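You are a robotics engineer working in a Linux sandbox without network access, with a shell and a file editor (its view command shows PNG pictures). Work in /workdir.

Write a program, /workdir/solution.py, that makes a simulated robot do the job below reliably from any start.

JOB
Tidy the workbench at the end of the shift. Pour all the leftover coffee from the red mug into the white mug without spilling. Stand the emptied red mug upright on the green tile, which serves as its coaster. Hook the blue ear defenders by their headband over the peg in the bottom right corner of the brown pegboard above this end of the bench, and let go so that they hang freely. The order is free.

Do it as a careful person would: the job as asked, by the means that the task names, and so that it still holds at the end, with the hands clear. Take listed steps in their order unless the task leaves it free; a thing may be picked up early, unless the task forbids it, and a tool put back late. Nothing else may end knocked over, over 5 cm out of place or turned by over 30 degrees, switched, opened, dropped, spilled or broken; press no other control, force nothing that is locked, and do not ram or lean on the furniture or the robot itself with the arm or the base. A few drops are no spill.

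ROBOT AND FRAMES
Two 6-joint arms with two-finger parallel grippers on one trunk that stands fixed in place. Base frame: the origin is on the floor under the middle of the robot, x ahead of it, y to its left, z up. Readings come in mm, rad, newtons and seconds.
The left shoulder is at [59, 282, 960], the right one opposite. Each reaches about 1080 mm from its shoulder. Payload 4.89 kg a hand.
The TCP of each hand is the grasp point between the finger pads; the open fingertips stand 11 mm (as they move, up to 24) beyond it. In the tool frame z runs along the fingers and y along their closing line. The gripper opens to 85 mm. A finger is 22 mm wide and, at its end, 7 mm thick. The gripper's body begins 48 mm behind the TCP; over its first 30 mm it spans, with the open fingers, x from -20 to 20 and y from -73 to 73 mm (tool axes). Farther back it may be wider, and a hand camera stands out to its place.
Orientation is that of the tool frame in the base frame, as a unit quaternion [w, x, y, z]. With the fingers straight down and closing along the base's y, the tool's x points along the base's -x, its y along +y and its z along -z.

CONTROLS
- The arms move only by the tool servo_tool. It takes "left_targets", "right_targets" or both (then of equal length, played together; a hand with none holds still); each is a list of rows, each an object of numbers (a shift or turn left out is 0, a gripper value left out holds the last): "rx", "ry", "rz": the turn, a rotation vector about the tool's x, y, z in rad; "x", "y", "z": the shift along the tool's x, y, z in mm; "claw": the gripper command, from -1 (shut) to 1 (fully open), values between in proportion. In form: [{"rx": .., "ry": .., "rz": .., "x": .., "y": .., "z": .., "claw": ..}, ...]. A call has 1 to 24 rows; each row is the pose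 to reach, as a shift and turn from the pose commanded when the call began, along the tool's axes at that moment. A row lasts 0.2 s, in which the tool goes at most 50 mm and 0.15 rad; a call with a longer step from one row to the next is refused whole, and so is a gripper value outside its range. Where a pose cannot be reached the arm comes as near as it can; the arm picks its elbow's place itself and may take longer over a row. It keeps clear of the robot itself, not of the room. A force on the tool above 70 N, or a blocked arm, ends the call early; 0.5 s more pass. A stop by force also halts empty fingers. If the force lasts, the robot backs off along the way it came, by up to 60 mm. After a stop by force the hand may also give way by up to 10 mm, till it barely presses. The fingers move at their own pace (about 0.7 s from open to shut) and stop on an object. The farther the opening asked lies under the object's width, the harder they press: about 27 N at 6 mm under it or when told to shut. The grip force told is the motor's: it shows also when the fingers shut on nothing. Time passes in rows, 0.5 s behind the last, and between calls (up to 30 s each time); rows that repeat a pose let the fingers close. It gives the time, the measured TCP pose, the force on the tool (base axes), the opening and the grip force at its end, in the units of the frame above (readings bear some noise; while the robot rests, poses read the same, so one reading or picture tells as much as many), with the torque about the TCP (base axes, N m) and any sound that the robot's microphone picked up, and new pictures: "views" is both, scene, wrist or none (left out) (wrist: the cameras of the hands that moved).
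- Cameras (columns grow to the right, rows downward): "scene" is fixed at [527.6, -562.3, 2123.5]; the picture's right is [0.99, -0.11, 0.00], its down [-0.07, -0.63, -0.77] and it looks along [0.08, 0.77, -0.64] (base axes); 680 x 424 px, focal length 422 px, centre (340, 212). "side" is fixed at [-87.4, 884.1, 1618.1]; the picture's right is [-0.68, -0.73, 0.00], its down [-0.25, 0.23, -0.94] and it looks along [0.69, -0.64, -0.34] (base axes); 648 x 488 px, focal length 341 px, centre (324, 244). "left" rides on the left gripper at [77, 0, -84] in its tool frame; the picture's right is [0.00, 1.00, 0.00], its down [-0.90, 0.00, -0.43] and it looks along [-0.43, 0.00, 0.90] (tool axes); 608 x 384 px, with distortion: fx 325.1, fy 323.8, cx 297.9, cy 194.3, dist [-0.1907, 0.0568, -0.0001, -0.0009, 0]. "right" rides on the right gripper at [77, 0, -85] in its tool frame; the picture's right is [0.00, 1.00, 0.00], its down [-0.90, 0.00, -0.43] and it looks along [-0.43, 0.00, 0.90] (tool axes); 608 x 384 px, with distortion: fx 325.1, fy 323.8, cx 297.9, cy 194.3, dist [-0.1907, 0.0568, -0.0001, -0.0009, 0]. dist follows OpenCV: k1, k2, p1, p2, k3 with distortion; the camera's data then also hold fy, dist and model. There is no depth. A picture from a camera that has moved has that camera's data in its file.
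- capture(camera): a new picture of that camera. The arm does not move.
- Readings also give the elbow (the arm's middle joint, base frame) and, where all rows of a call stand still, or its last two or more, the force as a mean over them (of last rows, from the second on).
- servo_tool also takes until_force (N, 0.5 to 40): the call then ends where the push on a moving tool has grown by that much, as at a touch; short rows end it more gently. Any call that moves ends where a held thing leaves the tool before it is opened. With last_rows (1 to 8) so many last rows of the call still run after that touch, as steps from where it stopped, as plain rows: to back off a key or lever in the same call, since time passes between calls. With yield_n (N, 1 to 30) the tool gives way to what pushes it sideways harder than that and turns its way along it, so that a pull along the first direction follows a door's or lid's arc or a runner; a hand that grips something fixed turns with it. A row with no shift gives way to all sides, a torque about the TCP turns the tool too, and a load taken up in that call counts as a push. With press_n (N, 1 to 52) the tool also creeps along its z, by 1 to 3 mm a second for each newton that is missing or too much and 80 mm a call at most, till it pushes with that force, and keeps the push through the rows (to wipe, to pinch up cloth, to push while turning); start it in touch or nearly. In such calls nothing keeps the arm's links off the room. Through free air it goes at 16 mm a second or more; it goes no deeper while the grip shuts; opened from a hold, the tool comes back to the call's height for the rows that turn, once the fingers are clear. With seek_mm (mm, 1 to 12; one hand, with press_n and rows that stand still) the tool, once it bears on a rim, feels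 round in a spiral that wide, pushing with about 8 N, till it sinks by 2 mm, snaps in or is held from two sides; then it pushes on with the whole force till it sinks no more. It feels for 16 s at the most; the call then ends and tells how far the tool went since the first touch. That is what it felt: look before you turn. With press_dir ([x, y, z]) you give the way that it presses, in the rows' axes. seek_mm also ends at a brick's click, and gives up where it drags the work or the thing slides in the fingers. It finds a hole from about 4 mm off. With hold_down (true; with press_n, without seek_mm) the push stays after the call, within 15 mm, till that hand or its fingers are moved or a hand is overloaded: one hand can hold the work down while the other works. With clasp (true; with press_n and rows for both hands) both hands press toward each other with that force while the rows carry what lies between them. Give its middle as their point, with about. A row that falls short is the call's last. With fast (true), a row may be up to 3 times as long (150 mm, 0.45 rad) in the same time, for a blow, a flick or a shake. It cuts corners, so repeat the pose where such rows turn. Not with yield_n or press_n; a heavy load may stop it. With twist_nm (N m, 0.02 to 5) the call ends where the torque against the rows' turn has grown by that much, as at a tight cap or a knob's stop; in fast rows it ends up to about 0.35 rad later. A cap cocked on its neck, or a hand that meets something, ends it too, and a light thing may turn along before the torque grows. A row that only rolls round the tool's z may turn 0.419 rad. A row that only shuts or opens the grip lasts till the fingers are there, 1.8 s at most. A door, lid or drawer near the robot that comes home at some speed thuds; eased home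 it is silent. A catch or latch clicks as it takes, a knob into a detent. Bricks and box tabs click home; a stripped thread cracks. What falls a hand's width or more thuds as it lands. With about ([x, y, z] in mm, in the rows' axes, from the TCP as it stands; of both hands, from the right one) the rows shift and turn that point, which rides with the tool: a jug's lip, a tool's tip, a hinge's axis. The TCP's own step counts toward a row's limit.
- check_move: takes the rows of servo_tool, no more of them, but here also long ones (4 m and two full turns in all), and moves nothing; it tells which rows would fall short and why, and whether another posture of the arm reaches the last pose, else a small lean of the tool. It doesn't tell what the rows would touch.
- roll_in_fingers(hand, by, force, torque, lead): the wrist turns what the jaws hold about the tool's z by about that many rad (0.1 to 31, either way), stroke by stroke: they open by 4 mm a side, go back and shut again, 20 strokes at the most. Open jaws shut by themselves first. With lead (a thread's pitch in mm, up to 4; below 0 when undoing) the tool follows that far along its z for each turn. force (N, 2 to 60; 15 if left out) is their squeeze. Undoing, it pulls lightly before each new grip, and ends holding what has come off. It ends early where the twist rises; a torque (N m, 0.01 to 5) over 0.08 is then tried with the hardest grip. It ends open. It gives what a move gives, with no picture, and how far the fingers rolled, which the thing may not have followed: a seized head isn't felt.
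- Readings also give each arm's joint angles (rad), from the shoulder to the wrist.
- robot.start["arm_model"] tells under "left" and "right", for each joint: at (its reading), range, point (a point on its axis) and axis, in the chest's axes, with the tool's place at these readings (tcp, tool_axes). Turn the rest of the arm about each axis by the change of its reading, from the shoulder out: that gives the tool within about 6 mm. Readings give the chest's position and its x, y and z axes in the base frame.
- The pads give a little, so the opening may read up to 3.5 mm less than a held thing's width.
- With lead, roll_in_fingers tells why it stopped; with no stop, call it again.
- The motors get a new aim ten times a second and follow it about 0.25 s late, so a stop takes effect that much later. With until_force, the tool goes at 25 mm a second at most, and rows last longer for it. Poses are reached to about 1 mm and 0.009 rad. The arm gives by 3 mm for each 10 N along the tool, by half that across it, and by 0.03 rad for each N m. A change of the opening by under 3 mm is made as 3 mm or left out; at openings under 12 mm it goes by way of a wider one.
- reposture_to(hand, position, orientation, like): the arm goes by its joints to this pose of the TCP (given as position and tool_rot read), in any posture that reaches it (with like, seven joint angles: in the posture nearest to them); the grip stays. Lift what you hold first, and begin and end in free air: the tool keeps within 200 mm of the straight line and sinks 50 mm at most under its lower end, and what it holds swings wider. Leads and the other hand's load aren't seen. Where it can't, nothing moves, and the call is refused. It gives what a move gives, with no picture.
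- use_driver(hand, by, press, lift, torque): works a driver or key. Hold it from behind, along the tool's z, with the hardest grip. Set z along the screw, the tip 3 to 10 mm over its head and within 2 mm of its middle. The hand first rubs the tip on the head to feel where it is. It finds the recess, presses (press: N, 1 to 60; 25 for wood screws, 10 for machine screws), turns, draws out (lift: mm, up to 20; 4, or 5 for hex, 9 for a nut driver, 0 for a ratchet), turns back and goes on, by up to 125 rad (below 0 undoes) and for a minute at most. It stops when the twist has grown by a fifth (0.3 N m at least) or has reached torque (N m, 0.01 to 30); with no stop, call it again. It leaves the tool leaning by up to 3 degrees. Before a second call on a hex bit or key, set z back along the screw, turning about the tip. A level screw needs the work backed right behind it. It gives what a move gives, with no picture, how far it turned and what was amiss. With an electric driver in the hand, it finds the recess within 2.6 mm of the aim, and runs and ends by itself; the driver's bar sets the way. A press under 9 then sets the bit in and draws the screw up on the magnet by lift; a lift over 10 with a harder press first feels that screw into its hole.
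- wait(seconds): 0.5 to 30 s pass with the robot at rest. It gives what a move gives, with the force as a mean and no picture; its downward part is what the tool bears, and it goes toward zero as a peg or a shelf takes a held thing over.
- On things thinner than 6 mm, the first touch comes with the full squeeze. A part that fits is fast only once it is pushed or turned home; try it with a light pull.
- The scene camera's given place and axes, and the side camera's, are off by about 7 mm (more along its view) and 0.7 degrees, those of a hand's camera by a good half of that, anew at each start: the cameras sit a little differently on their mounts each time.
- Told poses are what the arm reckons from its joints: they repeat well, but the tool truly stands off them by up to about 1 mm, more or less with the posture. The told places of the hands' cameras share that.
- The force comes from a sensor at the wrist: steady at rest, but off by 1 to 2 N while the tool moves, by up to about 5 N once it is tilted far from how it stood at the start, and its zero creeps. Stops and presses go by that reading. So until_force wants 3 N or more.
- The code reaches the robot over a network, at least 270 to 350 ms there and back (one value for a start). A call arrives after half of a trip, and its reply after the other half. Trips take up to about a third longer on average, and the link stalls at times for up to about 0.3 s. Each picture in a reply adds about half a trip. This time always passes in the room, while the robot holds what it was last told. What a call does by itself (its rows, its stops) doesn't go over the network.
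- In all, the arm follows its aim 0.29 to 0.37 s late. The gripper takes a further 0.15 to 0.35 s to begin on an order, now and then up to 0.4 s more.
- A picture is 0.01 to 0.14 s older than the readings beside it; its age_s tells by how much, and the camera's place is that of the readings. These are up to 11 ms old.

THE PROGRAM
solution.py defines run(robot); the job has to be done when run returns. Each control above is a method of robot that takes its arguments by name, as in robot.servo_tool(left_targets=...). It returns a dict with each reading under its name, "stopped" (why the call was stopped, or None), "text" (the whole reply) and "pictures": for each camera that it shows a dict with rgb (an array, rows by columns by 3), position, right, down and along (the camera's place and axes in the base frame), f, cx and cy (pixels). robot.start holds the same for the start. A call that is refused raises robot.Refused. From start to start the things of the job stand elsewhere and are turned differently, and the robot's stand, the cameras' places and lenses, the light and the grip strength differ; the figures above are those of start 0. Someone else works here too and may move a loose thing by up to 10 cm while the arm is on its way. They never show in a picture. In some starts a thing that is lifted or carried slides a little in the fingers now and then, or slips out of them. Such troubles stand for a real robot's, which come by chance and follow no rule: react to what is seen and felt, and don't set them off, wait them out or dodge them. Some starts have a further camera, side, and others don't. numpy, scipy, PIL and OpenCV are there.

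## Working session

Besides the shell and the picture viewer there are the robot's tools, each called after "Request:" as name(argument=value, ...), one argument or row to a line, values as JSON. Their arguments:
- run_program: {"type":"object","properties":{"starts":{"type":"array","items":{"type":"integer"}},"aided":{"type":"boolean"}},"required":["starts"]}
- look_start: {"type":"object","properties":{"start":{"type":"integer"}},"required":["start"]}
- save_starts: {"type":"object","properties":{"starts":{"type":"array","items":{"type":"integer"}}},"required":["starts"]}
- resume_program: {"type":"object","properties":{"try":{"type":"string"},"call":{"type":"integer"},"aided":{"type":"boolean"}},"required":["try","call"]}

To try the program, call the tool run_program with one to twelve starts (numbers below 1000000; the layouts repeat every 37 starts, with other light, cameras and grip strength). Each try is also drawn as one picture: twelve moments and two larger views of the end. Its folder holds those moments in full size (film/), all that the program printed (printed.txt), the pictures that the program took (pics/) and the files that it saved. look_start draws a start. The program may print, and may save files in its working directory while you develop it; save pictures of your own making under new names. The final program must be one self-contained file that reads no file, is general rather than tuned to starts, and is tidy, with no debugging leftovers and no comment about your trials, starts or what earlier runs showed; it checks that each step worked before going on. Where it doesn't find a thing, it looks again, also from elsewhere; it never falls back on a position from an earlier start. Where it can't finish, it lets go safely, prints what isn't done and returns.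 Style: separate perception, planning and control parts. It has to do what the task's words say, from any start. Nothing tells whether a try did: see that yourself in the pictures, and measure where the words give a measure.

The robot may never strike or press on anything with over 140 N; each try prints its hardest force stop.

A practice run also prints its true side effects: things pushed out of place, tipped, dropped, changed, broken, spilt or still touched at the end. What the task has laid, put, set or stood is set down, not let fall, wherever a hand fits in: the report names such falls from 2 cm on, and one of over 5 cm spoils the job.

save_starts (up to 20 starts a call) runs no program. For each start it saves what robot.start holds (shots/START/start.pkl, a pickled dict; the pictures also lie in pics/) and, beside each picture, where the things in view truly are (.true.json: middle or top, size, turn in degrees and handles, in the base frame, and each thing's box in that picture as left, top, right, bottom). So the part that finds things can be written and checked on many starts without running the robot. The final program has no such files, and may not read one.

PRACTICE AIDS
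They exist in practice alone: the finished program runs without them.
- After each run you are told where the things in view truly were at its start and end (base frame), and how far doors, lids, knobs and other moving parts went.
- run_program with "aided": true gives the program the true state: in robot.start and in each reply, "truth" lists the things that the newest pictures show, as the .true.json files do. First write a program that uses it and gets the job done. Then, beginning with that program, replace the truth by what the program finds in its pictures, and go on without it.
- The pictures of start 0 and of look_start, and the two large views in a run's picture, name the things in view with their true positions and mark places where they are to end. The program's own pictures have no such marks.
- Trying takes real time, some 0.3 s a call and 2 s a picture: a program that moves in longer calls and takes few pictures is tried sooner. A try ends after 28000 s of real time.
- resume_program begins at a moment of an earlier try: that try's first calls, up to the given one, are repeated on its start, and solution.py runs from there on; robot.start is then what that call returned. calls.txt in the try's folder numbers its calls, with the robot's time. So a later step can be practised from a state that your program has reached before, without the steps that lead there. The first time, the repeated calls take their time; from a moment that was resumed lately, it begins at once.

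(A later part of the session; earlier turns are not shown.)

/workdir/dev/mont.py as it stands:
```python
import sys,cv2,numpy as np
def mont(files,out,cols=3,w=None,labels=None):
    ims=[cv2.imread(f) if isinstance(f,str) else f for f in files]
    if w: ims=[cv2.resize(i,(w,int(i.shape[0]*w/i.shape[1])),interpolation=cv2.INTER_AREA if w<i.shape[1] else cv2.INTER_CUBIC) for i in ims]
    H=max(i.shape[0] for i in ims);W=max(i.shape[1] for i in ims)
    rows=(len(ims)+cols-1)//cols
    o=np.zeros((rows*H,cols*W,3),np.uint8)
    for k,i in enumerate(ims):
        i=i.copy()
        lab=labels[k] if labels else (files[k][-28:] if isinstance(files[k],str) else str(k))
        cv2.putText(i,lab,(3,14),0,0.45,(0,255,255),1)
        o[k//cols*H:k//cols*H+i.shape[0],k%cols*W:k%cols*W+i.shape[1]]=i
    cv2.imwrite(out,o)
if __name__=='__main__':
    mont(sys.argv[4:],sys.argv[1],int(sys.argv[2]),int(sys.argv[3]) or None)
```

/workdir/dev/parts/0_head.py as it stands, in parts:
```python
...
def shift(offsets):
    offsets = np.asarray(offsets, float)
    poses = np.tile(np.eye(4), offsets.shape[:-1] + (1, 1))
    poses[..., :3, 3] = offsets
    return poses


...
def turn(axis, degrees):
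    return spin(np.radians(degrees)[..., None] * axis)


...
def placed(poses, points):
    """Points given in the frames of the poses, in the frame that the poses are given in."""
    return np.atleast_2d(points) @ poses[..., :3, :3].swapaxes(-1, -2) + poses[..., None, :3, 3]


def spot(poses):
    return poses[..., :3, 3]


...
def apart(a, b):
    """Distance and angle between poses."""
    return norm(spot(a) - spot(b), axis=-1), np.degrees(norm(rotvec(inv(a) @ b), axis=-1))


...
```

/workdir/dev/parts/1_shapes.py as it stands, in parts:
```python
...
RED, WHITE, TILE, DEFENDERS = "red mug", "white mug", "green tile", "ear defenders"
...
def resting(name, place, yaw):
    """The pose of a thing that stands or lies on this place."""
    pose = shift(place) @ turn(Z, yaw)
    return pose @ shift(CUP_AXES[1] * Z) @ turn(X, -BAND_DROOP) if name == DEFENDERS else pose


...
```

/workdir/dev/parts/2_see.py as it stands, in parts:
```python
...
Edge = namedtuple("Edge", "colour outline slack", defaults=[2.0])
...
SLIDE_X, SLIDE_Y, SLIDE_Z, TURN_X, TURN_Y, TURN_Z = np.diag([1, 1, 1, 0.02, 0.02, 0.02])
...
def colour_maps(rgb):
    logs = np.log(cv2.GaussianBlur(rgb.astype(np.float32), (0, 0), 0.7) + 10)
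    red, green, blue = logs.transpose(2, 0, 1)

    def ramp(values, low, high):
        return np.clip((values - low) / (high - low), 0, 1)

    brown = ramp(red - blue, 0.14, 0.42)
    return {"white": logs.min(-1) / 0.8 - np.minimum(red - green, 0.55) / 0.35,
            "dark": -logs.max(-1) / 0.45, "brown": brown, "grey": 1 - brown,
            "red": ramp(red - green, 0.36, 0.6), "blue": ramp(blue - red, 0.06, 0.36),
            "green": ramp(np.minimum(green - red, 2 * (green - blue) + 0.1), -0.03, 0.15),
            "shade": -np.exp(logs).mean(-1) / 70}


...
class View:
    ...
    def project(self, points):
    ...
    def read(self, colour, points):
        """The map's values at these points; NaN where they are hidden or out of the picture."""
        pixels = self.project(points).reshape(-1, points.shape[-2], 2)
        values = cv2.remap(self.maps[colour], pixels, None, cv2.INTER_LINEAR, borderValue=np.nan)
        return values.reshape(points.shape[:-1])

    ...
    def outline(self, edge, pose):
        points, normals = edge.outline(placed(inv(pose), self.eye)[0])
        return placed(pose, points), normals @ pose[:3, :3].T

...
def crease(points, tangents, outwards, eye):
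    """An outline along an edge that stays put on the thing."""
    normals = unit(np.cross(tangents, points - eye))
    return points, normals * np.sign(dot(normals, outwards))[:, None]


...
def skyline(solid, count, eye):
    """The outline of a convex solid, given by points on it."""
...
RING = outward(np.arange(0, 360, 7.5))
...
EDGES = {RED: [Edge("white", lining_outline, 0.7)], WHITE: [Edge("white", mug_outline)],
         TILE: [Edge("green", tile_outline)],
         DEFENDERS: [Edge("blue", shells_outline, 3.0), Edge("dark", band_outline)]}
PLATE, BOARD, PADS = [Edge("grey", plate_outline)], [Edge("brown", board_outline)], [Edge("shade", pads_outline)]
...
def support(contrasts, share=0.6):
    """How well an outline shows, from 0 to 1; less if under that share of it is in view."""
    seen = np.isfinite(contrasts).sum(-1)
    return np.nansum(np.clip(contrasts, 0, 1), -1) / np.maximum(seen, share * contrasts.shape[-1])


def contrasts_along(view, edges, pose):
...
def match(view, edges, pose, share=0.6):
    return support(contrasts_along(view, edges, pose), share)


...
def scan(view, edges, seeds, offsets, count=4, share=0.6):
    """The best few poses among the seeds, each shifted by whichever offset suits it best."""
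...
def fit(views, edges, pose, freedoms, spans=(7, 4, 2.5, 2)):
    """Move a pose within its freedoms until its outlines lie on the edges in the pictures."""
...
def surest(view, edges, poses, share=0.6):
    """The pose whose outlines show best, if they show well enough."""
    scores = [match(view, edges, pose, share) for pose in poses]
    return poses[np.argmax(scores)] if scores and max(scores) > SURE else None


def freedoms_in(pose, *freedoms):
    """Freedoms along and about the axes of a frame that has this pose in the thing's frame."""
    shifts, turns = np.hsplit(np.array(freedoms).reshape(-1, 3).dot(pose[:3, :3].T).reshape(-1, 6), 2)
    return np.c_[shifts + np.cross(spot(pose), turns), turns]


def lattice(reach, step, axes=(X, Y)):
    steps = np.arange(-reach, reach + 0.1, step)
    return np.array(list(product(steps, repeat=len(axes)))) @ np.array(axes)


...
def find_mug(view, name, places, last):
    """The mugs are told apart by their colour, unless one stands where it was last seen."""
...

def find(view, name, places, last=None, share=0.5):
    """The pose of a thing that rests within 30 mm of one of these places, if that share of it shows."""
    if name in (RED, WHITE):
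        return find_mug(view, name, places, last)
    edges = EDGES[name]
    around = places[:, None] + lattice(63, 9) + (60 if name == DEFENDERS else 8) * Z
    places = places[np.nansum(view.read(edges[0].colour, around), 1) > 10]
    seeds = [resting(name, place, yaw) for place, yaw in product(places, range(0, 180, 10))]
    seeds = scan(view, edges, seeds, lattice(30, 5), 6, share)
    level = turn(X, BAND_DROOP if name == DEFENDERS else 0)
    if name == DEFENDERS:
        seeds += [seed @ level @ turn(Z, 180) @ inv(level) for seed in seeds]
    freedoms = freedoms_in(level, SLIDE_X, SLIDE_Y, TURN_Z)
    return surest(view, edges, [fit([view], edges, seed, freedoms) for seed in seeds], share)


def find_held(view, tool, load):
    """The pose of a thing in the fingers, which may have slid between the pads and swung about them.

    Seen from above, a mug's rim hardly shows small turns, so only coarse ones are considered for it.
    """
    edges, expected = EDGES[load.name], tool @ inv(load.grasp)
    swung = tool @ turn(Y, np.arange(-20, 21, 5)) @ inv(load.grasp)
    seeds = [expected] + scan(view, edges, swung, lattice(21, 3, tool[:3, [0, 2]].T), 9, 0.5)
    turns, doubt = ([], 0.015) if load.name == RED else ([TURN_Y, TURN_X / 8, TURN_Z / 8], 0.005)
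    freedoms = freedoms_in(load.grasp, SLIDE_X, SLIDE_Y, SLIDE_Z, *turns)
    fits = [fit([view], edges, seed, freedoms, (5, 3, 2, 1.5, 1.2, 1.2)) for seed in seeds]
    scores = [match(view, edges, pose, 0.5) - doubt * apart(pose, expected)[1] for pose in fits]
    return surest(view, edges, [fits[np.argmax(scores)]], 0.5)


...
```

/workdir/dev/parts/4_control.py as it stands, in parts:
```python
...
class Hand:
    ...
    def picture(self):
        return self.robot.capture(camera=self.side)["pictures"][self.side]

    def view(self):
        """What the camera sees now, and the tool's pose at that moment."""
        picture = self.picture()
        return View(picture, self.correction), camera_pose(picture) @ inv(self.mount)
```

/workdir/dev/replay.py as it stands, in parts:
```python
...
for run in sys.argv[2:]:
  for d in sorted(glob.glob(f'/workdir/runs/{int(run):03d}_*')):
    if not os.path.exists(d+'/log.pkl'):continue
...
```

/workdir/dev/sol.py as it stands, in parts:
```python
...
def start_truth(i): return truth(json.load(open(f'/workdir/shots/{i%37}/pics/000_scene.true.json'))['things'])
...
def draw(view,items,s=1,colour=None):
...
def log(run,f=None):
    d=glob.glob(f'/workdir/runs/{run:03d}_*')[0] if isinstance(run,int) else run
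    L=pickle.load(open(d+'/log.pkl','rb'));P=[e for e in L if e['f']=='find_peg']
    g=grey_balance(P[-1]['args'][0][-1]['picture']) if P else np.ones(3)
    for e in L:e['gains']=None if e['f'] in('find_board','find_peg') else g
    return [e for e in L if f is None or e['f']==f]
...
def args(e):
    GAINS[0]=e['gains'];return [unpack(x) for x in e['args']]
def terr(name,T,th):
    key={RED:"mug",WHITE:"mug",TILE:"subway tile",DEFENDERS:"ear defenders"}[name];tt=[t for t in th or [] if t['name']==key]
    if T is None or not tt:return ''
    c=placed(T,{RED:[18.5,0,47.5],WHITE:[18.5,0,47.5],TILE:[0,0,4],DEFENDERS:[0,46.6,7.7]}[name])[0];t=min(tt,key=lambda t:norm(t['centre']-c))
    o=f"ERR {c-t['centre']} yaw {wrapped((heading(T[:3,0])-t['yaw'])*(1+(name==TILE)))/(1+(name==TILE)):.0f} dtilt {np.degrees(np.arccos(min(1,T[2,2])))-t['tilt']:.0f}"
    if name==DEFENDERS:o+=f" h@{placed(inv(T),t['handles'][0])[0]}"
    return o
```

View /tmp/m.png

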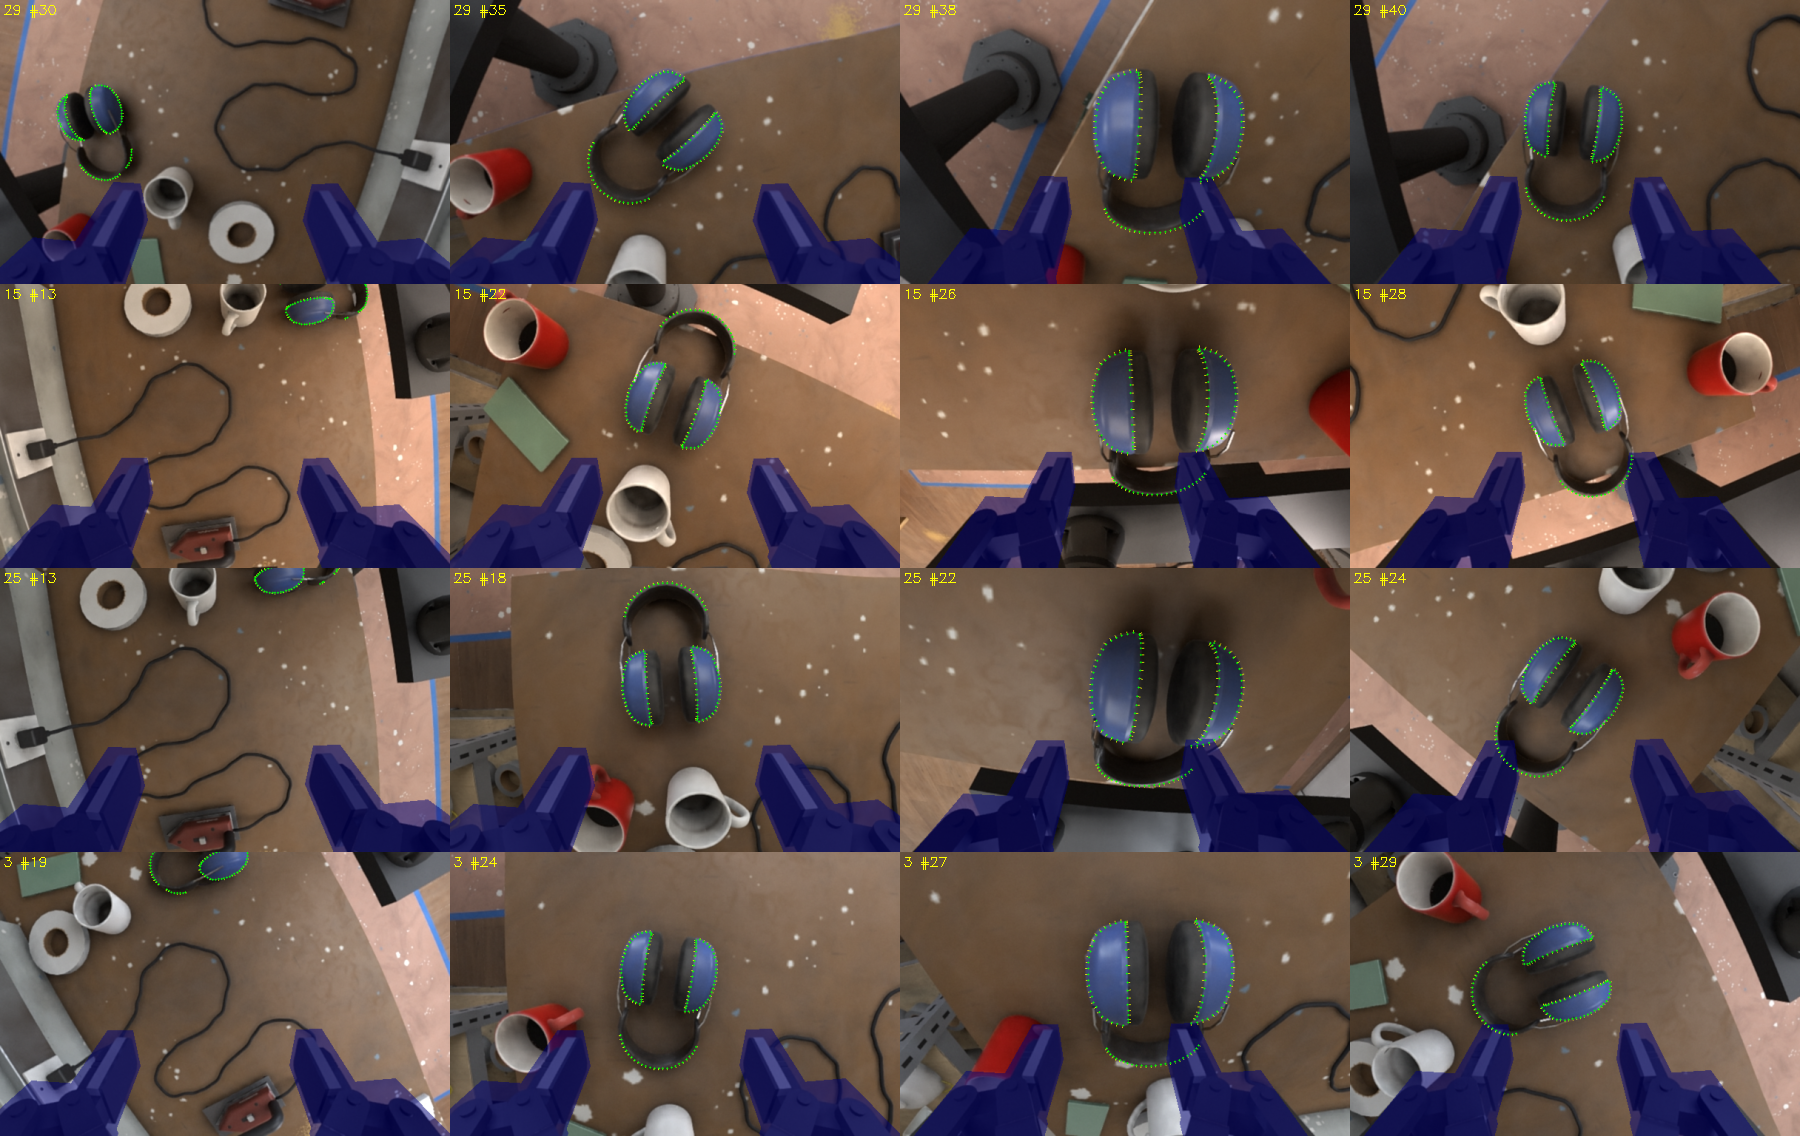

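```bash
cd /workdir/dev; python3 - <<'E'
p='parts/2_see.py';s=open(p).read()
a=s.index('def find(view, name, places');b=s.index('def find_held')
s=s[:a]+'''def find_flat(view, name, places, share):
    """The pose, to within a half turn, of the tile or of the ear defenders' shells."""
    edges = EDGES[name][:1]
    around = places[:, None] + lattice(63, 9) + (60 if name == DEFENDERS else 8) * Z
    places = places[np.nansum(view.read(edges[0].colour, around), 1) > 10]
    seeds = [resting(name, place, yaw) for place, yaw in product(places, range(0, 180, 10))]
    seeds = scan(view, edges, seeds, lattice(30, 5), 6, share)
    return surest(view, edges, [settle(view, name, seed) for seed in seeds], share)


def settle(view, name, pose):
    """Fit a thing's pose by sliding and turning it on the bench."""
    level = inv(resting(name, 0 * Z, 0))
    return fit([view], EDGES[name][:1], pose, freedoms_in(shift(-spot(level)) @ level, SLIDE_X, SLIDE_Y, TURN_Z))


def find_defenders(view, places, last, share):
    """The headband is on the side where more of it shows; in doubt, where it was last seen."""
    shells = find_flat(view, DEFENDERS, places, share)
    if shells is None:
        return None
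    half_turn = shift(spot(shells)) @ turn(Z, 180) @ shift(-spot(shells))
    poses = [shells, settle(view, DEFENDERS, half_turn @ shells)]
    return max(poses, key=lambda pose: support(contrasts_along(view, EDGES[DEFENDERS][1:], pose), 1)
               + 0.2 * (last is not None and apart(pose, last)[1] < 90))


def find(view, name, places, last=None, share=0.5):
    """The pose of a thing that rests within 30 mm of one of these places, if that share of it shows."""
    if name == TILE:
        return find_flat(view, name, places, share)
    if name == DEFENDERS:
        return find_defenders(view, places, last, share)
    return find_mug(view, name, places, last)


'''+s[b:]
open(p,'w').write(s)
E
cat > ev.py <<'E'
from sol import *
# ev.py name runs...
name={'ed':DEFENDERS,'tile':TILE,'red':RED,'white':WHITE}[sys.argv[1]]
for run in sys.argv[2:]:
  for d in sorted(glob.glob(f'/workdir/runs/{int(run):03d}_*')):
    if not os.path.exists(d+'/log.pkl'):continue
    s=int(d.split('start')[1]);last=None;out=[]
    for e in [e for e in log(d,'find') if e['args'][1]==name][:7]:
        a=args(e)
        if len(a)>3 and np.ndim(a[3])==0 and a[3] is not None:a[3]=None
        if len(a)>3 and name==DEFENDERS:a[3]=last
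        r=find(*a);last=r if r is not None else last
        if r is None: 
            t=start_truth(s)[0][name];out.append(f"#{e['n']} none({np.isfinite(contrasts_along(a[0],EDGES[name][:1],t)).mean():.1f})");continue
        x=terr(name,r,e['truth']).replace('ERR ','').split('dtilt')[0]
        out.append(f"#{e['n']} {match(a[0],EDGES[name][:1],r,.3):.2f} {' '.join(x.split())}"+(f" b{support(contrasts_along(a[0],EDGES[name][1:],r),1):.1f}" if name==DEFENDERS else ''))
    print(s,' | '.join(out))
E
export OMP_NUM_THREADS=1; (python3 ev.py ed 10 11 > /tmp/a.txt &  python3 ev.py tile 10 11 > /tmp/b.txt; wait); cat /tmp/a.txt /tmp/b.txt
```

```text
0 #13 0.89 [-0.8 -4.9 -0.1] yaw 1 b0.9 | #18 0.96 [-1. -1.4 -0.1] yaw 1 b0.8 | #21 0.95 [ 0.7 -0.2 -0.1] yaw 1 b0.7 | #23 0.94 [ 0.1 -0. -0.1] yaw 1 b0.7
1 #13 0.84 [ 1.1 -3.8 -0.1] yaw 1 b0.8 | #18 0.93 [-2.9 -1.3 -0.1] yaw -0 b0.7 | #21 0.96 [-0.2 -0.3 -0.1] yaw 1 b0.6 | #23 0.95 [-0.7 -0.4 -0.1] yaw 0 b0.6
17 #13 0.81 [-0.8 2.8 -0.1] yaw -2 b0.2 | #18 0.96 [-0.6 -0.9 -0.1] yaw -0 b0.2 | #22 0.91 [-1.1 -0.6 -0.1] yaw -0 b0.7 | #24 0.81 [-0.8 0.3 -0.1] yaw -0 b0.4 | #27 0.89 [-2.1 -1.8 -0.1] yaw 1 b0.7 | #29 0.87 [-1.6 -1.4 -0.1] yaw 1 b0.7
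5 
15 #13 0.96 [-7.1 1.7 0.9] yaw -2 b0.4 | #22 0.95 [-3.1 0.5 0.9] yaw 0 b0.6 | #26 0.93 [-2.7 -2.1 0.9] yaw 1 b0.1 | #28 0.96 [-3.6 -1. 0.9] yaw 0 b0.5 | #30 0.92 [-3. -2.1 0.9] yaw 1 b0.1 | #32 0.96 [-4.1 -0.7 0.9] yaw 0 b0.2 | #34 0.93 [-2.8 -1.4 0.9] yaw 0 b0.1
19 #17 0.86 [-1.4 4.4 -0.1] yaw -0 b0.9 | #22 0.97 [-0.9 3.2 -0.1] yaw 0 b0.6 | #26 0.93 [ 0.3 1.7 -0.1] yaw 0 b0.6 | #28 0.91 [ 0.5 2. -0.1] yaw 0 b0.6
2 #13 0.87 [-6.2 0.6 -0.1] yaw 1 b0.7 | #18 0.96 [-2.4 2.3 -0.1] yaw 0 b0.4 | #21 0.94 [-2.9 0.4 -0.1] yaw 0 b0.8 | #23 0.91 [-2.9 0.8 -0.1] yaw 0 b0.8 | #26 0.97 [-3.7 1. -0.1] yaw 0 b0.3 | #28 0.95 [-3. 0.6 -0.1] yaw 1 b0.8 | #30 0.95 [-2.8 2.1 -0.1] yaw -0 b0.3
23 #13 0.89 [-1.1 -2.1 -0.1] yaw -0 b0.6 | #18 0.97 [-3.5 -1.3 -0.1] yaw -0 b0.2 | #22 0.94 [-1.3 -1.6 -0.1] yaw 1 b0.5 | #24 0.92 [-1.2 0.6 -0.1] yaw -0 b0.5
25 #13 0.97 [89.8 4.2 -0.1] yaw 176 b0.1 | #18 0.96 [-2.1 -0. -0.1] yaw 0 b0.3 | #22 0.93 [-1.5 -0.3 -0.1] yaw 1 b0.4 | #24 0.97 [-2. 0.9 -0.1] yaw 0 b0.2 | #26 0.96 [-1.4 -0.1 -0.1] yaw 1 b0.5 | #28 0.97 [-2.4 0.7 -0.1] yaw 1 b0.2 | #30 0.92 [-1.5 -0.6 -0.1] yaw 1 b0.5
29 #30 0.80 [-1. 0.7 -0.1] yaw 1 b0.7 | #35 0.93 [-2.3 0.7 -0.1] yaw -0 b0.5 | #38 0.89 [-0.1 1.5 -0.1] yaw 1 b0.6 | #40 0.86 [-2.3 2.1 -0.1] yaw -3 b0.4 | #42 0.91 [ 0.1 1.4 -0.1] yaw 1 b0.6 | #44 0.87 [-2.9 0.6 -0.1] yaw -2 b0.3 | #46 0.90 [-0.1 1.3 -0.1] yaw 2 b0.6
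3 #19 0.96 [-0.7 -2.6 -0.1] yaw -4 b0.2 | #24 0.88 [-0.2 -1.3 -0.1] yaw 0 b0.3 | #27 0.91 [ 0.1 -0.9 -0.1] yaw 0 b0.4 | #29 0.87 [ 0.9 -1.5 -0.1] yaw 1 b0.2 | #31 0.91 [ 0.3 -0.8 -0.1] yaw 0 b0.4 | #33 0.86 [ 0.9 -1.6 -0.1] yaw 0 b0.2 | #35 0.91 [ 0.3 -0.8 -0.1] yaw 0 b0.4
34 
4 #13 0.91 [-3.2 0.4 -0.1] yaw -0 b1.0 | #22 0.98 [-2.5 0.1 -0.1] yaw -0 b0.4 | #26 0.93 [-2.5 -1. -0.1] yaw 0 b0.2 | #28 0.91 [-2.3 -0.8 -0.1] yaw -0 b0.1
5 
6 #13 0.89 [-2.9 -2.6 -0.1] yaw 0 b0.9 | #18 0.97 [-4.2 1.3 -0.1] yaw 1 b0.7 | #21 0.95 [-1.4 -0.1 -0.1] yaw 1 b0.7 | #23 0.90 [-1.2 0.2 -0.1] yaw 1 b0.7
8 #28 0.91 [-4.7 -1.7 -0.1] yaw -1 b0.3 | #33 0.89 [ 1.5 -2.5 -0.1] yaw -0 b0.4 | #36 0.91 [ 1.2 -1.3 -0.1] yaw 0 b0.4 | #38 0.92 [ 0.7 -1.3 -0.1] yaw -0 b0.4
0 #13 none(0.0) | #15 0.97 [-1.9 -1.9 -0. ] yaw 0 | #77 0.99 [ 0.3 -2.8 0. ] yaw -0
1 #13 none(0.0) | #15 0.98 [-1.1 -0.8 -0. ] yaw -0 | #77 0.95 [0.5 0.3 0. ] yaw -0
17 #13 none(0.0) | #15 0.99 [ 2.4 -2.3 0. ] yaw 0 | #85 0.98 [ 0.7 -1.1 0. ] yaw -0
5 
15 #13 none(0.0) | #15 0.99 [-3.4 -0. -0. ] yaw -1 | #17 0.98 [-3.5 0.3 -0. ] yaw -0 | #19 0.98 [-5. -2.2 -0. ] yaw -1 | #103 1.00 [-3.3 -3.9 -0. ] yaw -0 | #105 0.99 [-3.4 -0.5 -0. ] yaw -1 | #107 0.99 [-3.5 -2.1 -0. ] yaw 0
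19 #17 0.76 [ 11.7 -25.5 0. ] yaw 0 | #84 0.86 [ 0.7 -0.7 0. ] yaw 1 | #86 none(0.3) | #88 0.93 [ 0.5 -0.1 0. ] yaw 0 | #90 0.77 [-1.1 1.6 0. ] yaw 0 | #92 0.87 [-1.9 1.8 0. ] yaw 0 | #114 0.87 [ 0.2 -0.4 0. ] yaw 1
2 #13 none(0.0) | #15 0.99 [-2.6 0.5 0. ] yaw 0
23 #13 none(0.0) | #15 0.99 [ 0.1 -4.7 -0. ] yaw -0 | #80 0.94 [ 0.7 -1.2 0. ] yaw 0 | #89 0.92 [-0.7 -2.6 0. ] yaw 0 | #92 none(0.2) | #94 0.68 [-0. -4.7 -0. ] yaw -0 | #96 0.69 [-2.7 -5.5 -0. ] yaw -1
25 #13 none(0.0) | #15 0.97 [ 1.7 -1.7 -0. ] yaw 0 | #151 0.96 [0.5 1.3 0. ] yaw -1 | #160 0.98 [0.7 1.1 0. ] yaw -0
29 #30 1.00 [ 1.5 0.9 -0. ] yaw 0 | #161 1.00 [0.4 0.7 0. ] yaw 0 | #170 0.99 [-1. 0.7 0. ] yaw 0
3 #19 0.97 [-0.1 -6.4 -0. ] yaw -0 | #166 0.96 [ 1.4 -1.6 0. ] yaw 0 | #175 0.96 [2.2 0.7 0. ] yaw -0 | #213 0.94 [ 0.8 -1.3 0. ] yaw -0 | #222 0.94 [2.1 1.3 0. ] yaw 0
34 
4 #13 none(0.0) | #15 0.98 [-0.2 -1.4 0. ] yaw -0 | #17 0.99 [-0.2 0.1 0. ] yaw 0 | #19 1.00 [-1. -0.8 0. ] yaw -0 | #52 0.99 [-4. -1.9 0. ] yaw -0 | #54 0.97 [-0.6 -0.2 0. ] yaw -1 | #56 0.99 [-1.1 -1.6 0. ] yaw -0
5 
6 #13 none(0.0) | #15 0.99 [-1.6 -1. -0. ] yaw 0 | #91 0.98 [3.2 1.2 0. ] yaw 0 | #100 0.98 [3. 1.5 0. ] yaw 0
8 #28 none(0.1) | #30 0.99 [ 0. -3.4 0. ] yaw 0 | #92 0.96 [-0.2 4.6 0. ] yaw -1 | #101 0.90 [1.8 2.6 0. ] yaw 0
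```

```bash
cd /workdir/dev; cat > ed2.py <<'E'
from sol import *
ims=[];lab=[]
for s,n in ((25,24),(23,18),(15,32),(3,29),(4,28),(2,26),(8,33),(6,18)):
    d=f'/workdir/runs/011_start{s}';th,peg,room=start_truth(s)
    e=[e for e in log(d,'find') if e['args'][1]==DEFENDERS and e['n']==n][0]
    a=args(e);v=a[0];r=find(v,DEFENDERS,a[2],th[DEFENDERS])
    c=v.project(placed(r,105*Y))[0].astype(int);im=draw(v,[(EDGES[DEFENDERS],r)],3)
    im=np.pad(im,((300,300),(300,300),(0,0)))
    ims.append(im[3*c[1]+100:3*c[1]+500,3*c[0]+80:3*c[0]+520]);lab.append(f"{s} #{e['n']}")
mont(ims,'/tmp/m.png',4,labels=lab)
E
python3 ed2.py
```

```text
(no output)
```

View /tmp/m.png

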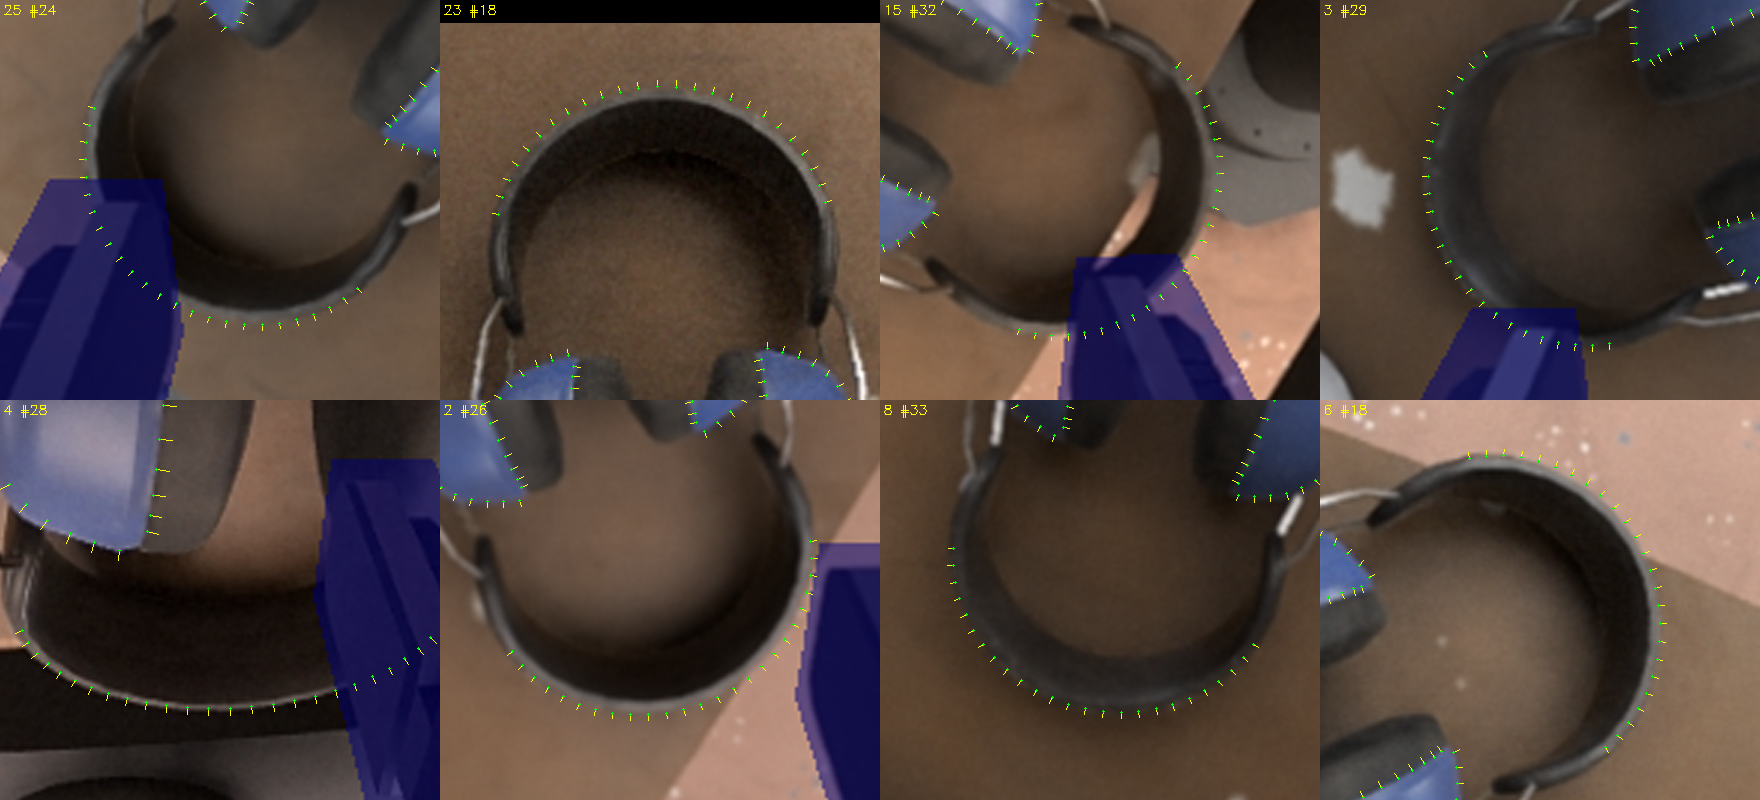

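```bash
cd /workdir/dev; python3 - <<'E'
p='parts/2_see.py';s=open(p).read()
s=s.replace('''    brown = ramp(red - blue, 0.14, 0.42)
''','''    brown, dark = ramp(red - blue, 0.14, 0.42), -logs.max(-1) / 0.45
''')
s=s.replace('''"dark": -logs.max(-1) / 0.45, "brown": brown, "grey": 1 - brown,''','''"dark": dark, "black": dark - ramp(red - blue, 0.05, 0.3), "brown": brown, "grey": 1 - brown,''')
s=s.replace('Edge("dark", band_outline)','Edge("black", band_outline, 3.0)')
open(p,'w').write(s)
p='ev.py';s=open(p).read()
s=s.replace('''b{support(contrasts_along(a[0],EDGES[name][1:],r),1):.1f}"''','''b{support(contrasts_along(a[0],EDGES[name][1:],r),1):.1f}/{support(contrasts_along(a[0],EDGES[name][1:],shift(spot(r))@turn(Z,180)@shift(-spot(r))@r),1):.1f}"''')
open(p,'w').write(s)
E
export OMP_NUM_THREADS=1; (python3 ev.py ed 10 11 | sed 's/\[[^]]*\]//g' > /tmp/a.txt &  (python3 ev.py red 11; python3 ev.py white 11) > /tmp/b.txt; wait); cat /tmp/a.txt /tmp/b.txt | sed 's/ yaw / y/g; s/ -*0\.[01]* *\]/]/g'
```

```text
0 #13 0.89  y1 b1.0/0.0 | #18 0.96  y1 b1.0/0.0 | #21 0.95  y1 b0.7/0.0 | #23 0.94  y1 b0.7/0.0
1 #13 0.84  y1 b0.9/0.0 | #18 0.93  y-0 b1.0/0.0 | #21 0.96  y1 b0.7/0.0 | #23 0.95  y0 b0.7/0.0
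17 #13 0.81  y-2 b0.5/0.1 | #18 0.96  y-0 b0.9/0.0 | #22 0.91  y-0 b0.7/0.0 | #24 0.81  y-0 b0.5/0.0 | #27 0.89  y1 b0.7/0.0 | #29 0.87  y1 b0.7/0.0
5 
15 #13 0.96  y-2 b0.5/0.1 | #22 0.95  y0 b0.8/0.0 | #26 0.93  y1 b0.1/0.0 | #28 0.96  y0 b0.6/0.0 | #30 0.92  y1 b0.1/0.0 | #32 0.96  y0 b0.4/0.0 | #34 0.93  y0 b0.1/0.0
19 #17 0.86  y-0 b1.0/0.0 | #22 0.97  y0 b1.0/0.0 | #26 0.93  y0 b0.8/0.0 | #28 0.91  y0 b0.7/0.0
2 #13 0.87  y1 b0.8/0.0 | #18 0.96  y0 b1.0/0.0 | #21 0.94  y0 b0.8/0.0 | #23 0.91  y0 b0.8/0.0 | #26 0.97  y0 b0.8/0.0 | #28 0.95  y1 b0.8/0.0 | #30 0.95  y-0 b0.7/0.0
23 #13 0.89  y-0 b0.7/0.0 | #18 0.97  y-0 b1.0/0.0 | #22 0.94  y1 b0.6/0.0 | #24 0.92  y-0 b0.6/0.0
25 #13 1.00  y-3 b0.1/0.1 | #18 0.96  y0 b1.0/0.1 | #22 0.93  y1 b0.6/0.0 | #24 0.97  y0 b0.6/0.1 | #26 0.96  y1 b0.8/0.0 | #28 0.97  y1 b0.6/0.1 | #30 0.92  y1 b0.7/0.0
29 #30 0.80  y1 b0.8/0.0 | #35 0.93  y-0 b1.0/0.0 | #38 0.89  y1 b0.7/0.0 | #40 0.86  y-3 b0.9/0.0 | #42 0.91  y1 b0.8/0.0 | #44 0.87  y-2 b0.8/0.0 | #46 0.90  y2 b0.8/0.0
3 #19 0.96  y-4 b0.5/0.0 | #24 0.88  y0 b0.9/0.0 | #27 0.91  y0 b0.6/0.0 | #29 0.87  y1 b0.6/0.0 | #31 0.91  y0 b0.6/0.0 | #33 0.86  y0 b0.7/0.0 | #35 0.91  y0 b0.6/0.0
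34 
4 #13 0.91  y-0 b1.0/0.0 | #22 0.98  y-0 b0.9/0.1 | #26 0.93  y0 b0.2/0.0 | #28 0.91  y-0 b0.1/0.0
5 
6 #13 0.89  y0 b1.0/0.0 | #18 0.97  y1 b1.0/0.0 | #21 0.95  y1 b0.7/0.0 | #23 0.90  y1 b0.7/0.0
8 #28 0.91  y-1 b0.4/0.1 | #33 0.89  y-0 b1.0/0.0 | #36 0.91  y0 b0.7/0.0 | #38 0.92  y-0 b0.8/0.0
15 #13 none(0.0) | #15 0.85 [28.2 14.3 0.5] y131 | #116 1.00 [-2.3 0.8 0.5] y-1 | #119 0.98 [-1.5 -0.9 0.5] y-1 | #121 1.00 [-1.5 -0.8 0.5] y-1 | #158 0.95 [-2.2 -0.7 0.5] y0
19 #17 none(0.0) | #19 0.89 [-1.2 1.1 0.5] y-2 | #53 1.00 [ 1.3 -0.4 0.5] y1 | #56 0.98 [ 1. -0.4 0.5] y1 | #58 0.96 [ 1.3 -0.6 0.5] y1 | #103 0.99 [ 0.4 -0.7 0.5] y-0 | #106 0.94 [ 1.2 -0.8 0.5] y-0
2 #13 none(0.0) | #15 0.76 [-2.5 -0.1 0.5] y2 | #58 1.00 [-1.1 0.6 0.5] y2 | #61 1.00 [-0.1 0.2 0.5] y-1 | #63 1.00 [ 0.2 -0.2 0.5] y-1 | #77 none(1.0) | #79 none(0.0)
23 #13 none(0.0) | #15 0.67 [26. 15.2 0.5] y109 | #50 1.00 [-1.8 0.2 0.5] y-2 | #53 0.94 [-1.3 -1.3 0.5] y-2 | #55 0.92 [-0.9 -0.8 0.5] y-2 | #89 0.93 [-0.2 -2.7 0.5] y-1
25 #13 none(0.0) | #15 0.94 [ 1.7 -0.2 0.5] y-3 | #122 0.99 [0.5 0.8 0.5] y-0 | #125 1.00 [0.1 1. 0.5] y-0 | #127 1.00 [-0.2 0.9 0.5] y-0 | #160 0.98 [0.3 0.8 0.5] y1
29 #30 none(0.3) | #32 0.98 [-0.7 -0.2 0.5] y0 | #117 1.00 [0.3 0.3 0.5] y0 | #120 0.99 [ 1.1 -0.5 0.5] y0 | #122 0.95 [ 1.5 -0.3 0.5] y0 | #131 1.00 [-0.1 -1.6 0.5] y-0 | #134 0.99 [ 0.9 -0.8 0.5] y-0
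3 #19 none(0.0) | #21 0.98 [ 0.8 -0.9 0.5] y0 | #112 1.00 [ 1.3 -0.1 0.5] y0 | #115 1.00 [0.9 0.2 0.5] y0 | #117 1.00 [0.5 0.6 0.5] y0 | #175 0.97 [-2.7 -8.9 -7.5] y0 | #178 0.98 [-2.2 -6.5 -7.5] y-3
34 
4 #13 none(0.0) | #15 0.88 [-0.3 -0. 0.5] y0
5 
6 #13 none(0.0) | #15 1.00 [-2. -0.9 0.5] y-2 | #61 1.00 [-1.5 -1. 0.5] y1 | #65 0.91 [-1.4 1.2 0.5] y1 | #67 0.85 [-1.1 0.4 0.5] y1 | #100 0.94 [2. 2.5 0.5] y2
8 #28 none(0.0) | #30 0.77 [2. 0.7 0.5] y13 | #63 1.00 [2.3 1.7 0.5] y1 | #66 1.00 [0.2 1.5 0.5] y1 | #68 1.00 [0.1 1.4 0.5] y1 | #101 0.93 [1.8 2.3 0.5] y2
15 #13 0.92 [-2.2 1.4 0.5] y-1 | #114 0.96 [-2.5 -1.2 0.5] y-1 | #127 0.81 [-0.9 -2. 0.5] y-1 | #131 0.93 [-0.3 -0.6 0.5] y2
19 #17 0.83 [0.8 2.9 0.5] y1 | #51 0.79 [2.1 1.5 0.5] y1 | #65 0.82 [-0.6 3.5 0.5] y1 | #69 0.92 [0.1 3. 0.5] y1
2 #13 0.83 [-3.7 1. 0.5] y1 | #56 0.87 [-0.6 -0.5 0.5] y-2 | #75 0.90 [-0.7 -1.3 0.5] y-2 | #88 0.87 [-0.5 -1.3 0.5] y-2 | #99 0.89 [-0.7 -1.4 0.5] y-2
23 #13 1.00 [32.5 8. 0.5] y137 | #48 0.83 [-0.4 0.7 0.5] y-1 | #62 0.90 [-0.6 -2.8 0.5] y-1 | #66 0.89 [-1.2 -1.8 0.5] y-1
25 #13 0.87 [1.5 2.4 0.5] y1 | #120 0.87 [-0.2 1.3 0.5] y-2 | #133 0.74 [0.8 1.4 0.5] y1 | #137 0.76 [0.9 2.7 0.5] y1
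29 #30 0.81 [1.3 0.5 0.5] y-3 | #115 0.75 [0.8 2.2 0.5] y-0 | #129 0.81 [0.7 0.7 0.5] y-0 | #143 0.64 [2.8 0.4 0.5] y-0 | #147 none(0.6)
3 #19 0.88 [ 0.1 -4. 0.5] y-3 | #110 0.77 [1.6 0.4 0.5] y0 | #124 0.73 [ 0.7 -1. 0.5] y-3 | #128 0.94 [-2. -1.9 0.5] y-3 | #148 0.75 [-21.9 15.7 0.5] y-98 | #152 0.95 [ 0. -1.1 0.5] y1
34 
4 #13 0.87 [-1.6 0.4 0.5] y1
5 
6 #13 none(0.3) | #15 0.87 [-1.6 0. 0.5] y0 | #59 0.71 [1.6 0.1 0.5] y0 | #73 0.77 [1. 5.1 0.5] y0 | #77 0.98 [-1.5 0.8 0.5] y0
8 #28 0.87 [-4.6 -1.1 0.5] y-3 | #61 0.94 [-0.1 1.9 0.5] y0 | #74 0.84 [-0.6 1.7 0.5] y3 | #78 0.74 [1. 0.3 0.5] y3
```

```bash
cd /workdir/dev; cat > wh.py <<'E'
from sol import *
ims=[];lab=[]
for s,n in ((29,143),(29,147),(6,59),(25,133),(3,124),(29,115),(8,78),(25,137),(3,110)):
    d=f'/workdir/runs/011_start{s}';th,peg,room=start_truth(s)
    e=[e for e in log(d,'find') if e['args'][1]==WHITE and e['n']==n][0]
    a=args(e);v=a[0];r=th[WHITE]
    im=draw(v,[(EDGES[WHITE],r)],1)
    P,N=v.outline(EDGES[WHITE][0],r);c=contrasts_along(v,EDGES[WHITE],fit([v],EDGES[WHITE],r,[SLIDE_X,SLIDE_Y]))
    for p,k in zip(v.project(P+6*N),c):
        if k<0.6:cv2.circle(im,tuple(p.astype(int)),2,(0,0,255),-1)
    ims.append(im);lab.append(f"{s} #{e['n']}")
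mont(ims,'/tmp/m.png',3,labels=lab)
E
python3 wh.py
```

```text
(no output)
```

View /tmp/m.png

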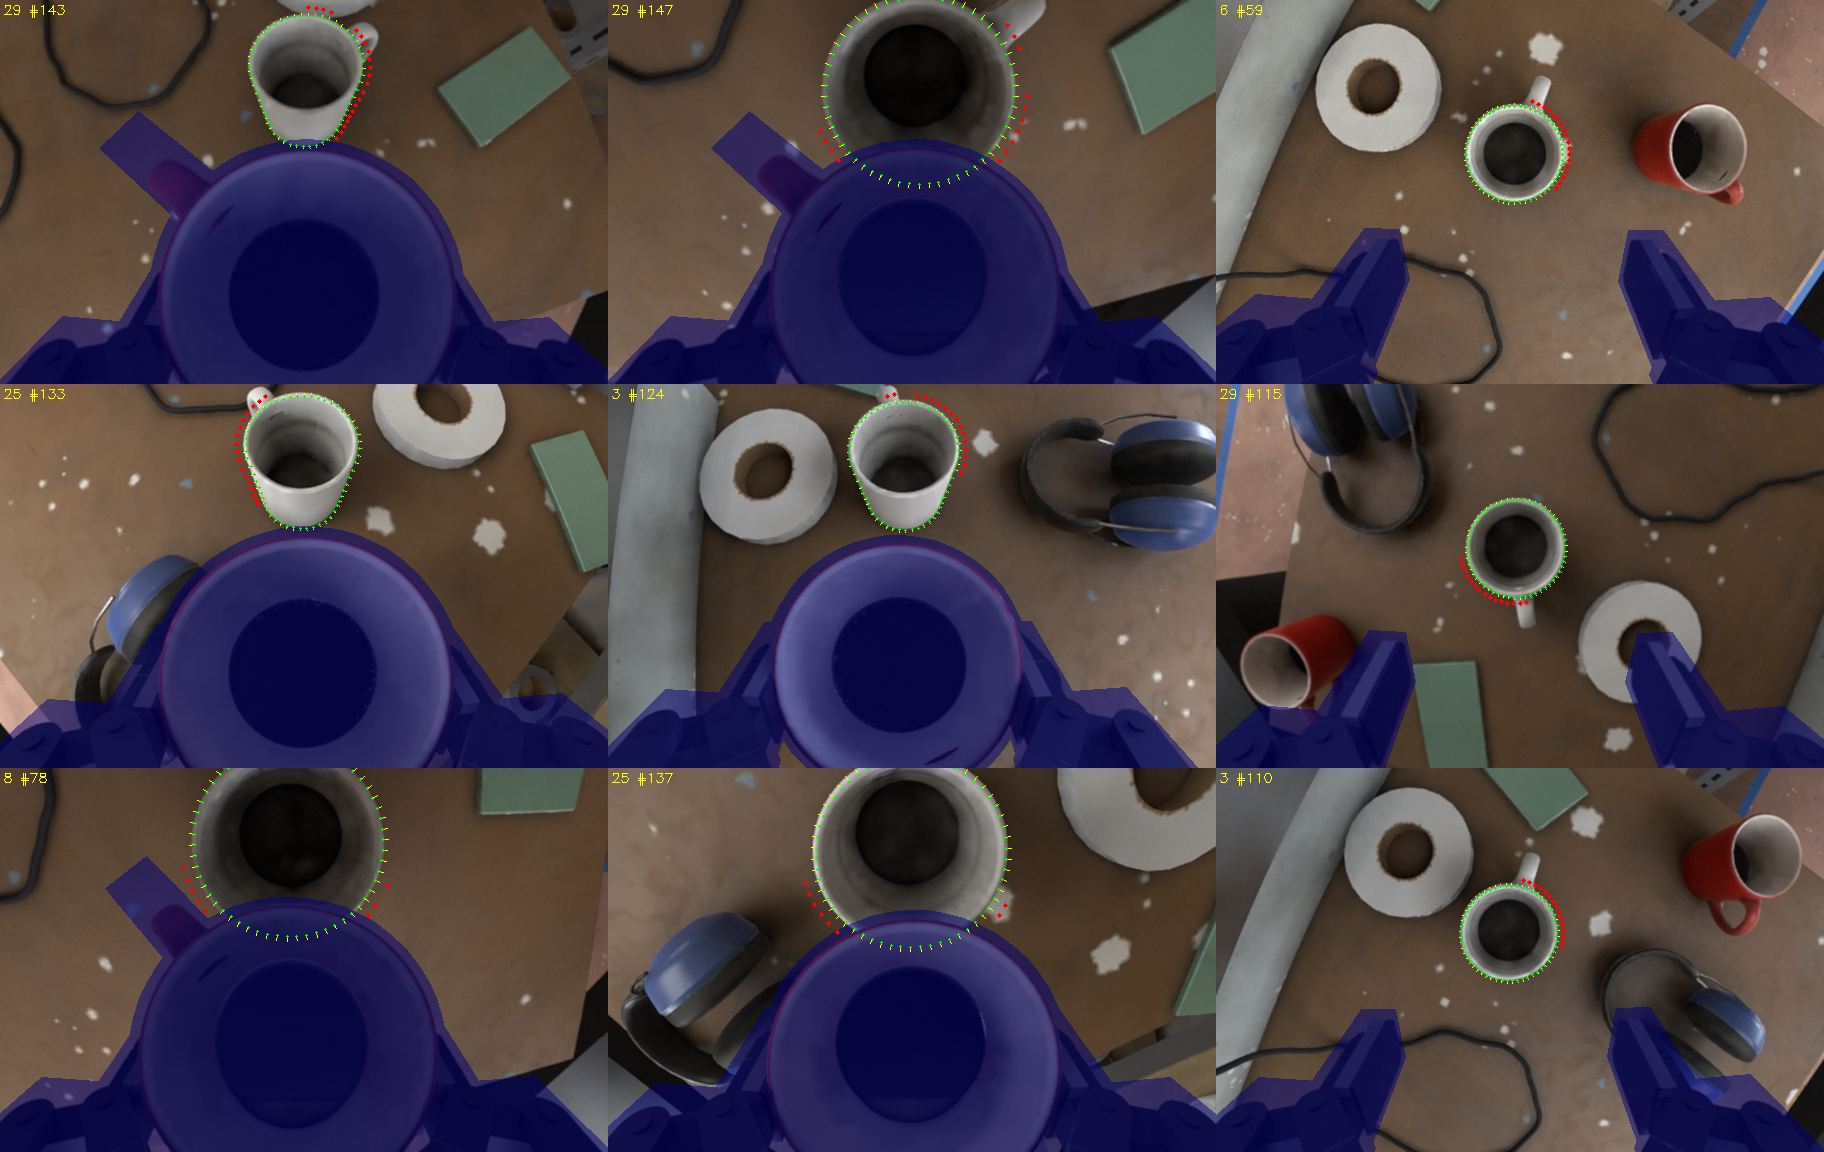

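```bash
cd /workdir/dev; cat > wh2.py <<'E'
from sol import *
import sol
cases=[]
for d in sorted(glob.glob('/workdir/runs/011_*')):
    for e in log(d,'find'):
        if e['args'][1] in(WHITE,RED) and e['result'] is not None and e['n']>25 and e['n']<140:
            cases.append((e['args'][1],args(e)[0],e['result'],e['truth']))
def maps(v,kind):
    logs=np.log(cv2.GaussianBlur((v.picture['rgb']*v.gains).astype(np.float32),(0,0),.7)+10);r,g,b=logs.transpose(2,0,1)
    m={0:logs.min(-1)/.8-np.minimum(r-g,.55)/.35,1:logs.min(-1)/.8-np.clip(r-b,0,.7)/.4,2:logs.min(-1)/.6-np.minimum(r-g,.55)/.3,3:logs.min(-1)/1.-np.clip(r-b,0,.8)/.35}[kind]
    m[np.isnan(v.maps['dark'])]=np.nan;v.maps['white']=m
for kind in range(4):
  for c in cases:maps(c[1],kind)
  for top,bot in((39.5,37),(38.8,36.5),(38.4,36),(38,36)):
    S=np.vstack([radius*RING+h*Z for radius,h in((bot,1),(top,94))]);E=[Edge('white',lambda eye:skyline(S,56,eye))]
    sc=[match(v,E,fit([v],E,r,[SLIDE_X,SLIDE_Y])) for n,v,r,t in cases if n==WHITE]
    print(kind,top,bot,len(sc),'%.2f %.2f %.2f'%(np.mean(sc),np.percentile(sc,10),min(sc)))
  for rad in(38.4,38,37.6):
    E=[Edge('white',lambda eye:crease(rad*RING+94.6*Z,np.cross(Z,RING),RING,eye),.7)]
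    sc=[match(v,E,fit([v],E,r,[SLIDE_X,SLIDE_Y])) for n,v,r,t in cases if n==RED]
    print('   red',rad,len(sc),'%.2f %.2f %.2f'%(np.mean(sc),np.percentile(sc,10),min(sc)))
E
python3 wh2.py
```

```text
0 39.5 37 29 0.83 0.73 0.64
0 38.8 36.5 29 0.64 0.57 0.50
0 38.4 36 29 0.57 0.51 0.41
0 38 36 29 0.53 0.47 0.40
   red 38.4 39 0.97 0.92 0.77
   red 38 39 0.89 0.74 0.66
   red 37.6 39 0.76 0.59 0.56
1 39.5 37 29 0.81 0.71 0.61
1 38.8 36.5 29 0.63 0.57 0.50
1 38.4 36 29 0.57 0.51 0.46
1 38 36 29 0.53 0.47 0.42
   red 38.4 39 0.95 0.89 0.79
   red 38 39 0.86 0.70 0.63
   red 37.6 39 0.71 0.56 0.53
2 39.5 37 29 0.86 0.73 0.67
2 38.8 36.5 29 0.66 0.58 0.50
2 38.4 36 29 0.59 0.53 0.45
2 38 36 29 0.55 0.48 0.41
   red 38.4 39 0.98 0.93 0.81
   red 38 39 0.90 0.76 0.67
   red 37.6 39 0.78 0.60 0.57
3 39.5 37 29 0.80 0.71 0.61
3 38.8 36.5 29 0.62 0.56 0.50
3 38.4 36 29 0.57 0.50 0.46
3 38 36 29 0.53 0.46 0.42
   red 38.4 39 0.96 0.89 0.80
   red 38 39 0.86 0.71 0.63
   red 37.6 39 0.72 0.57 0.54
```

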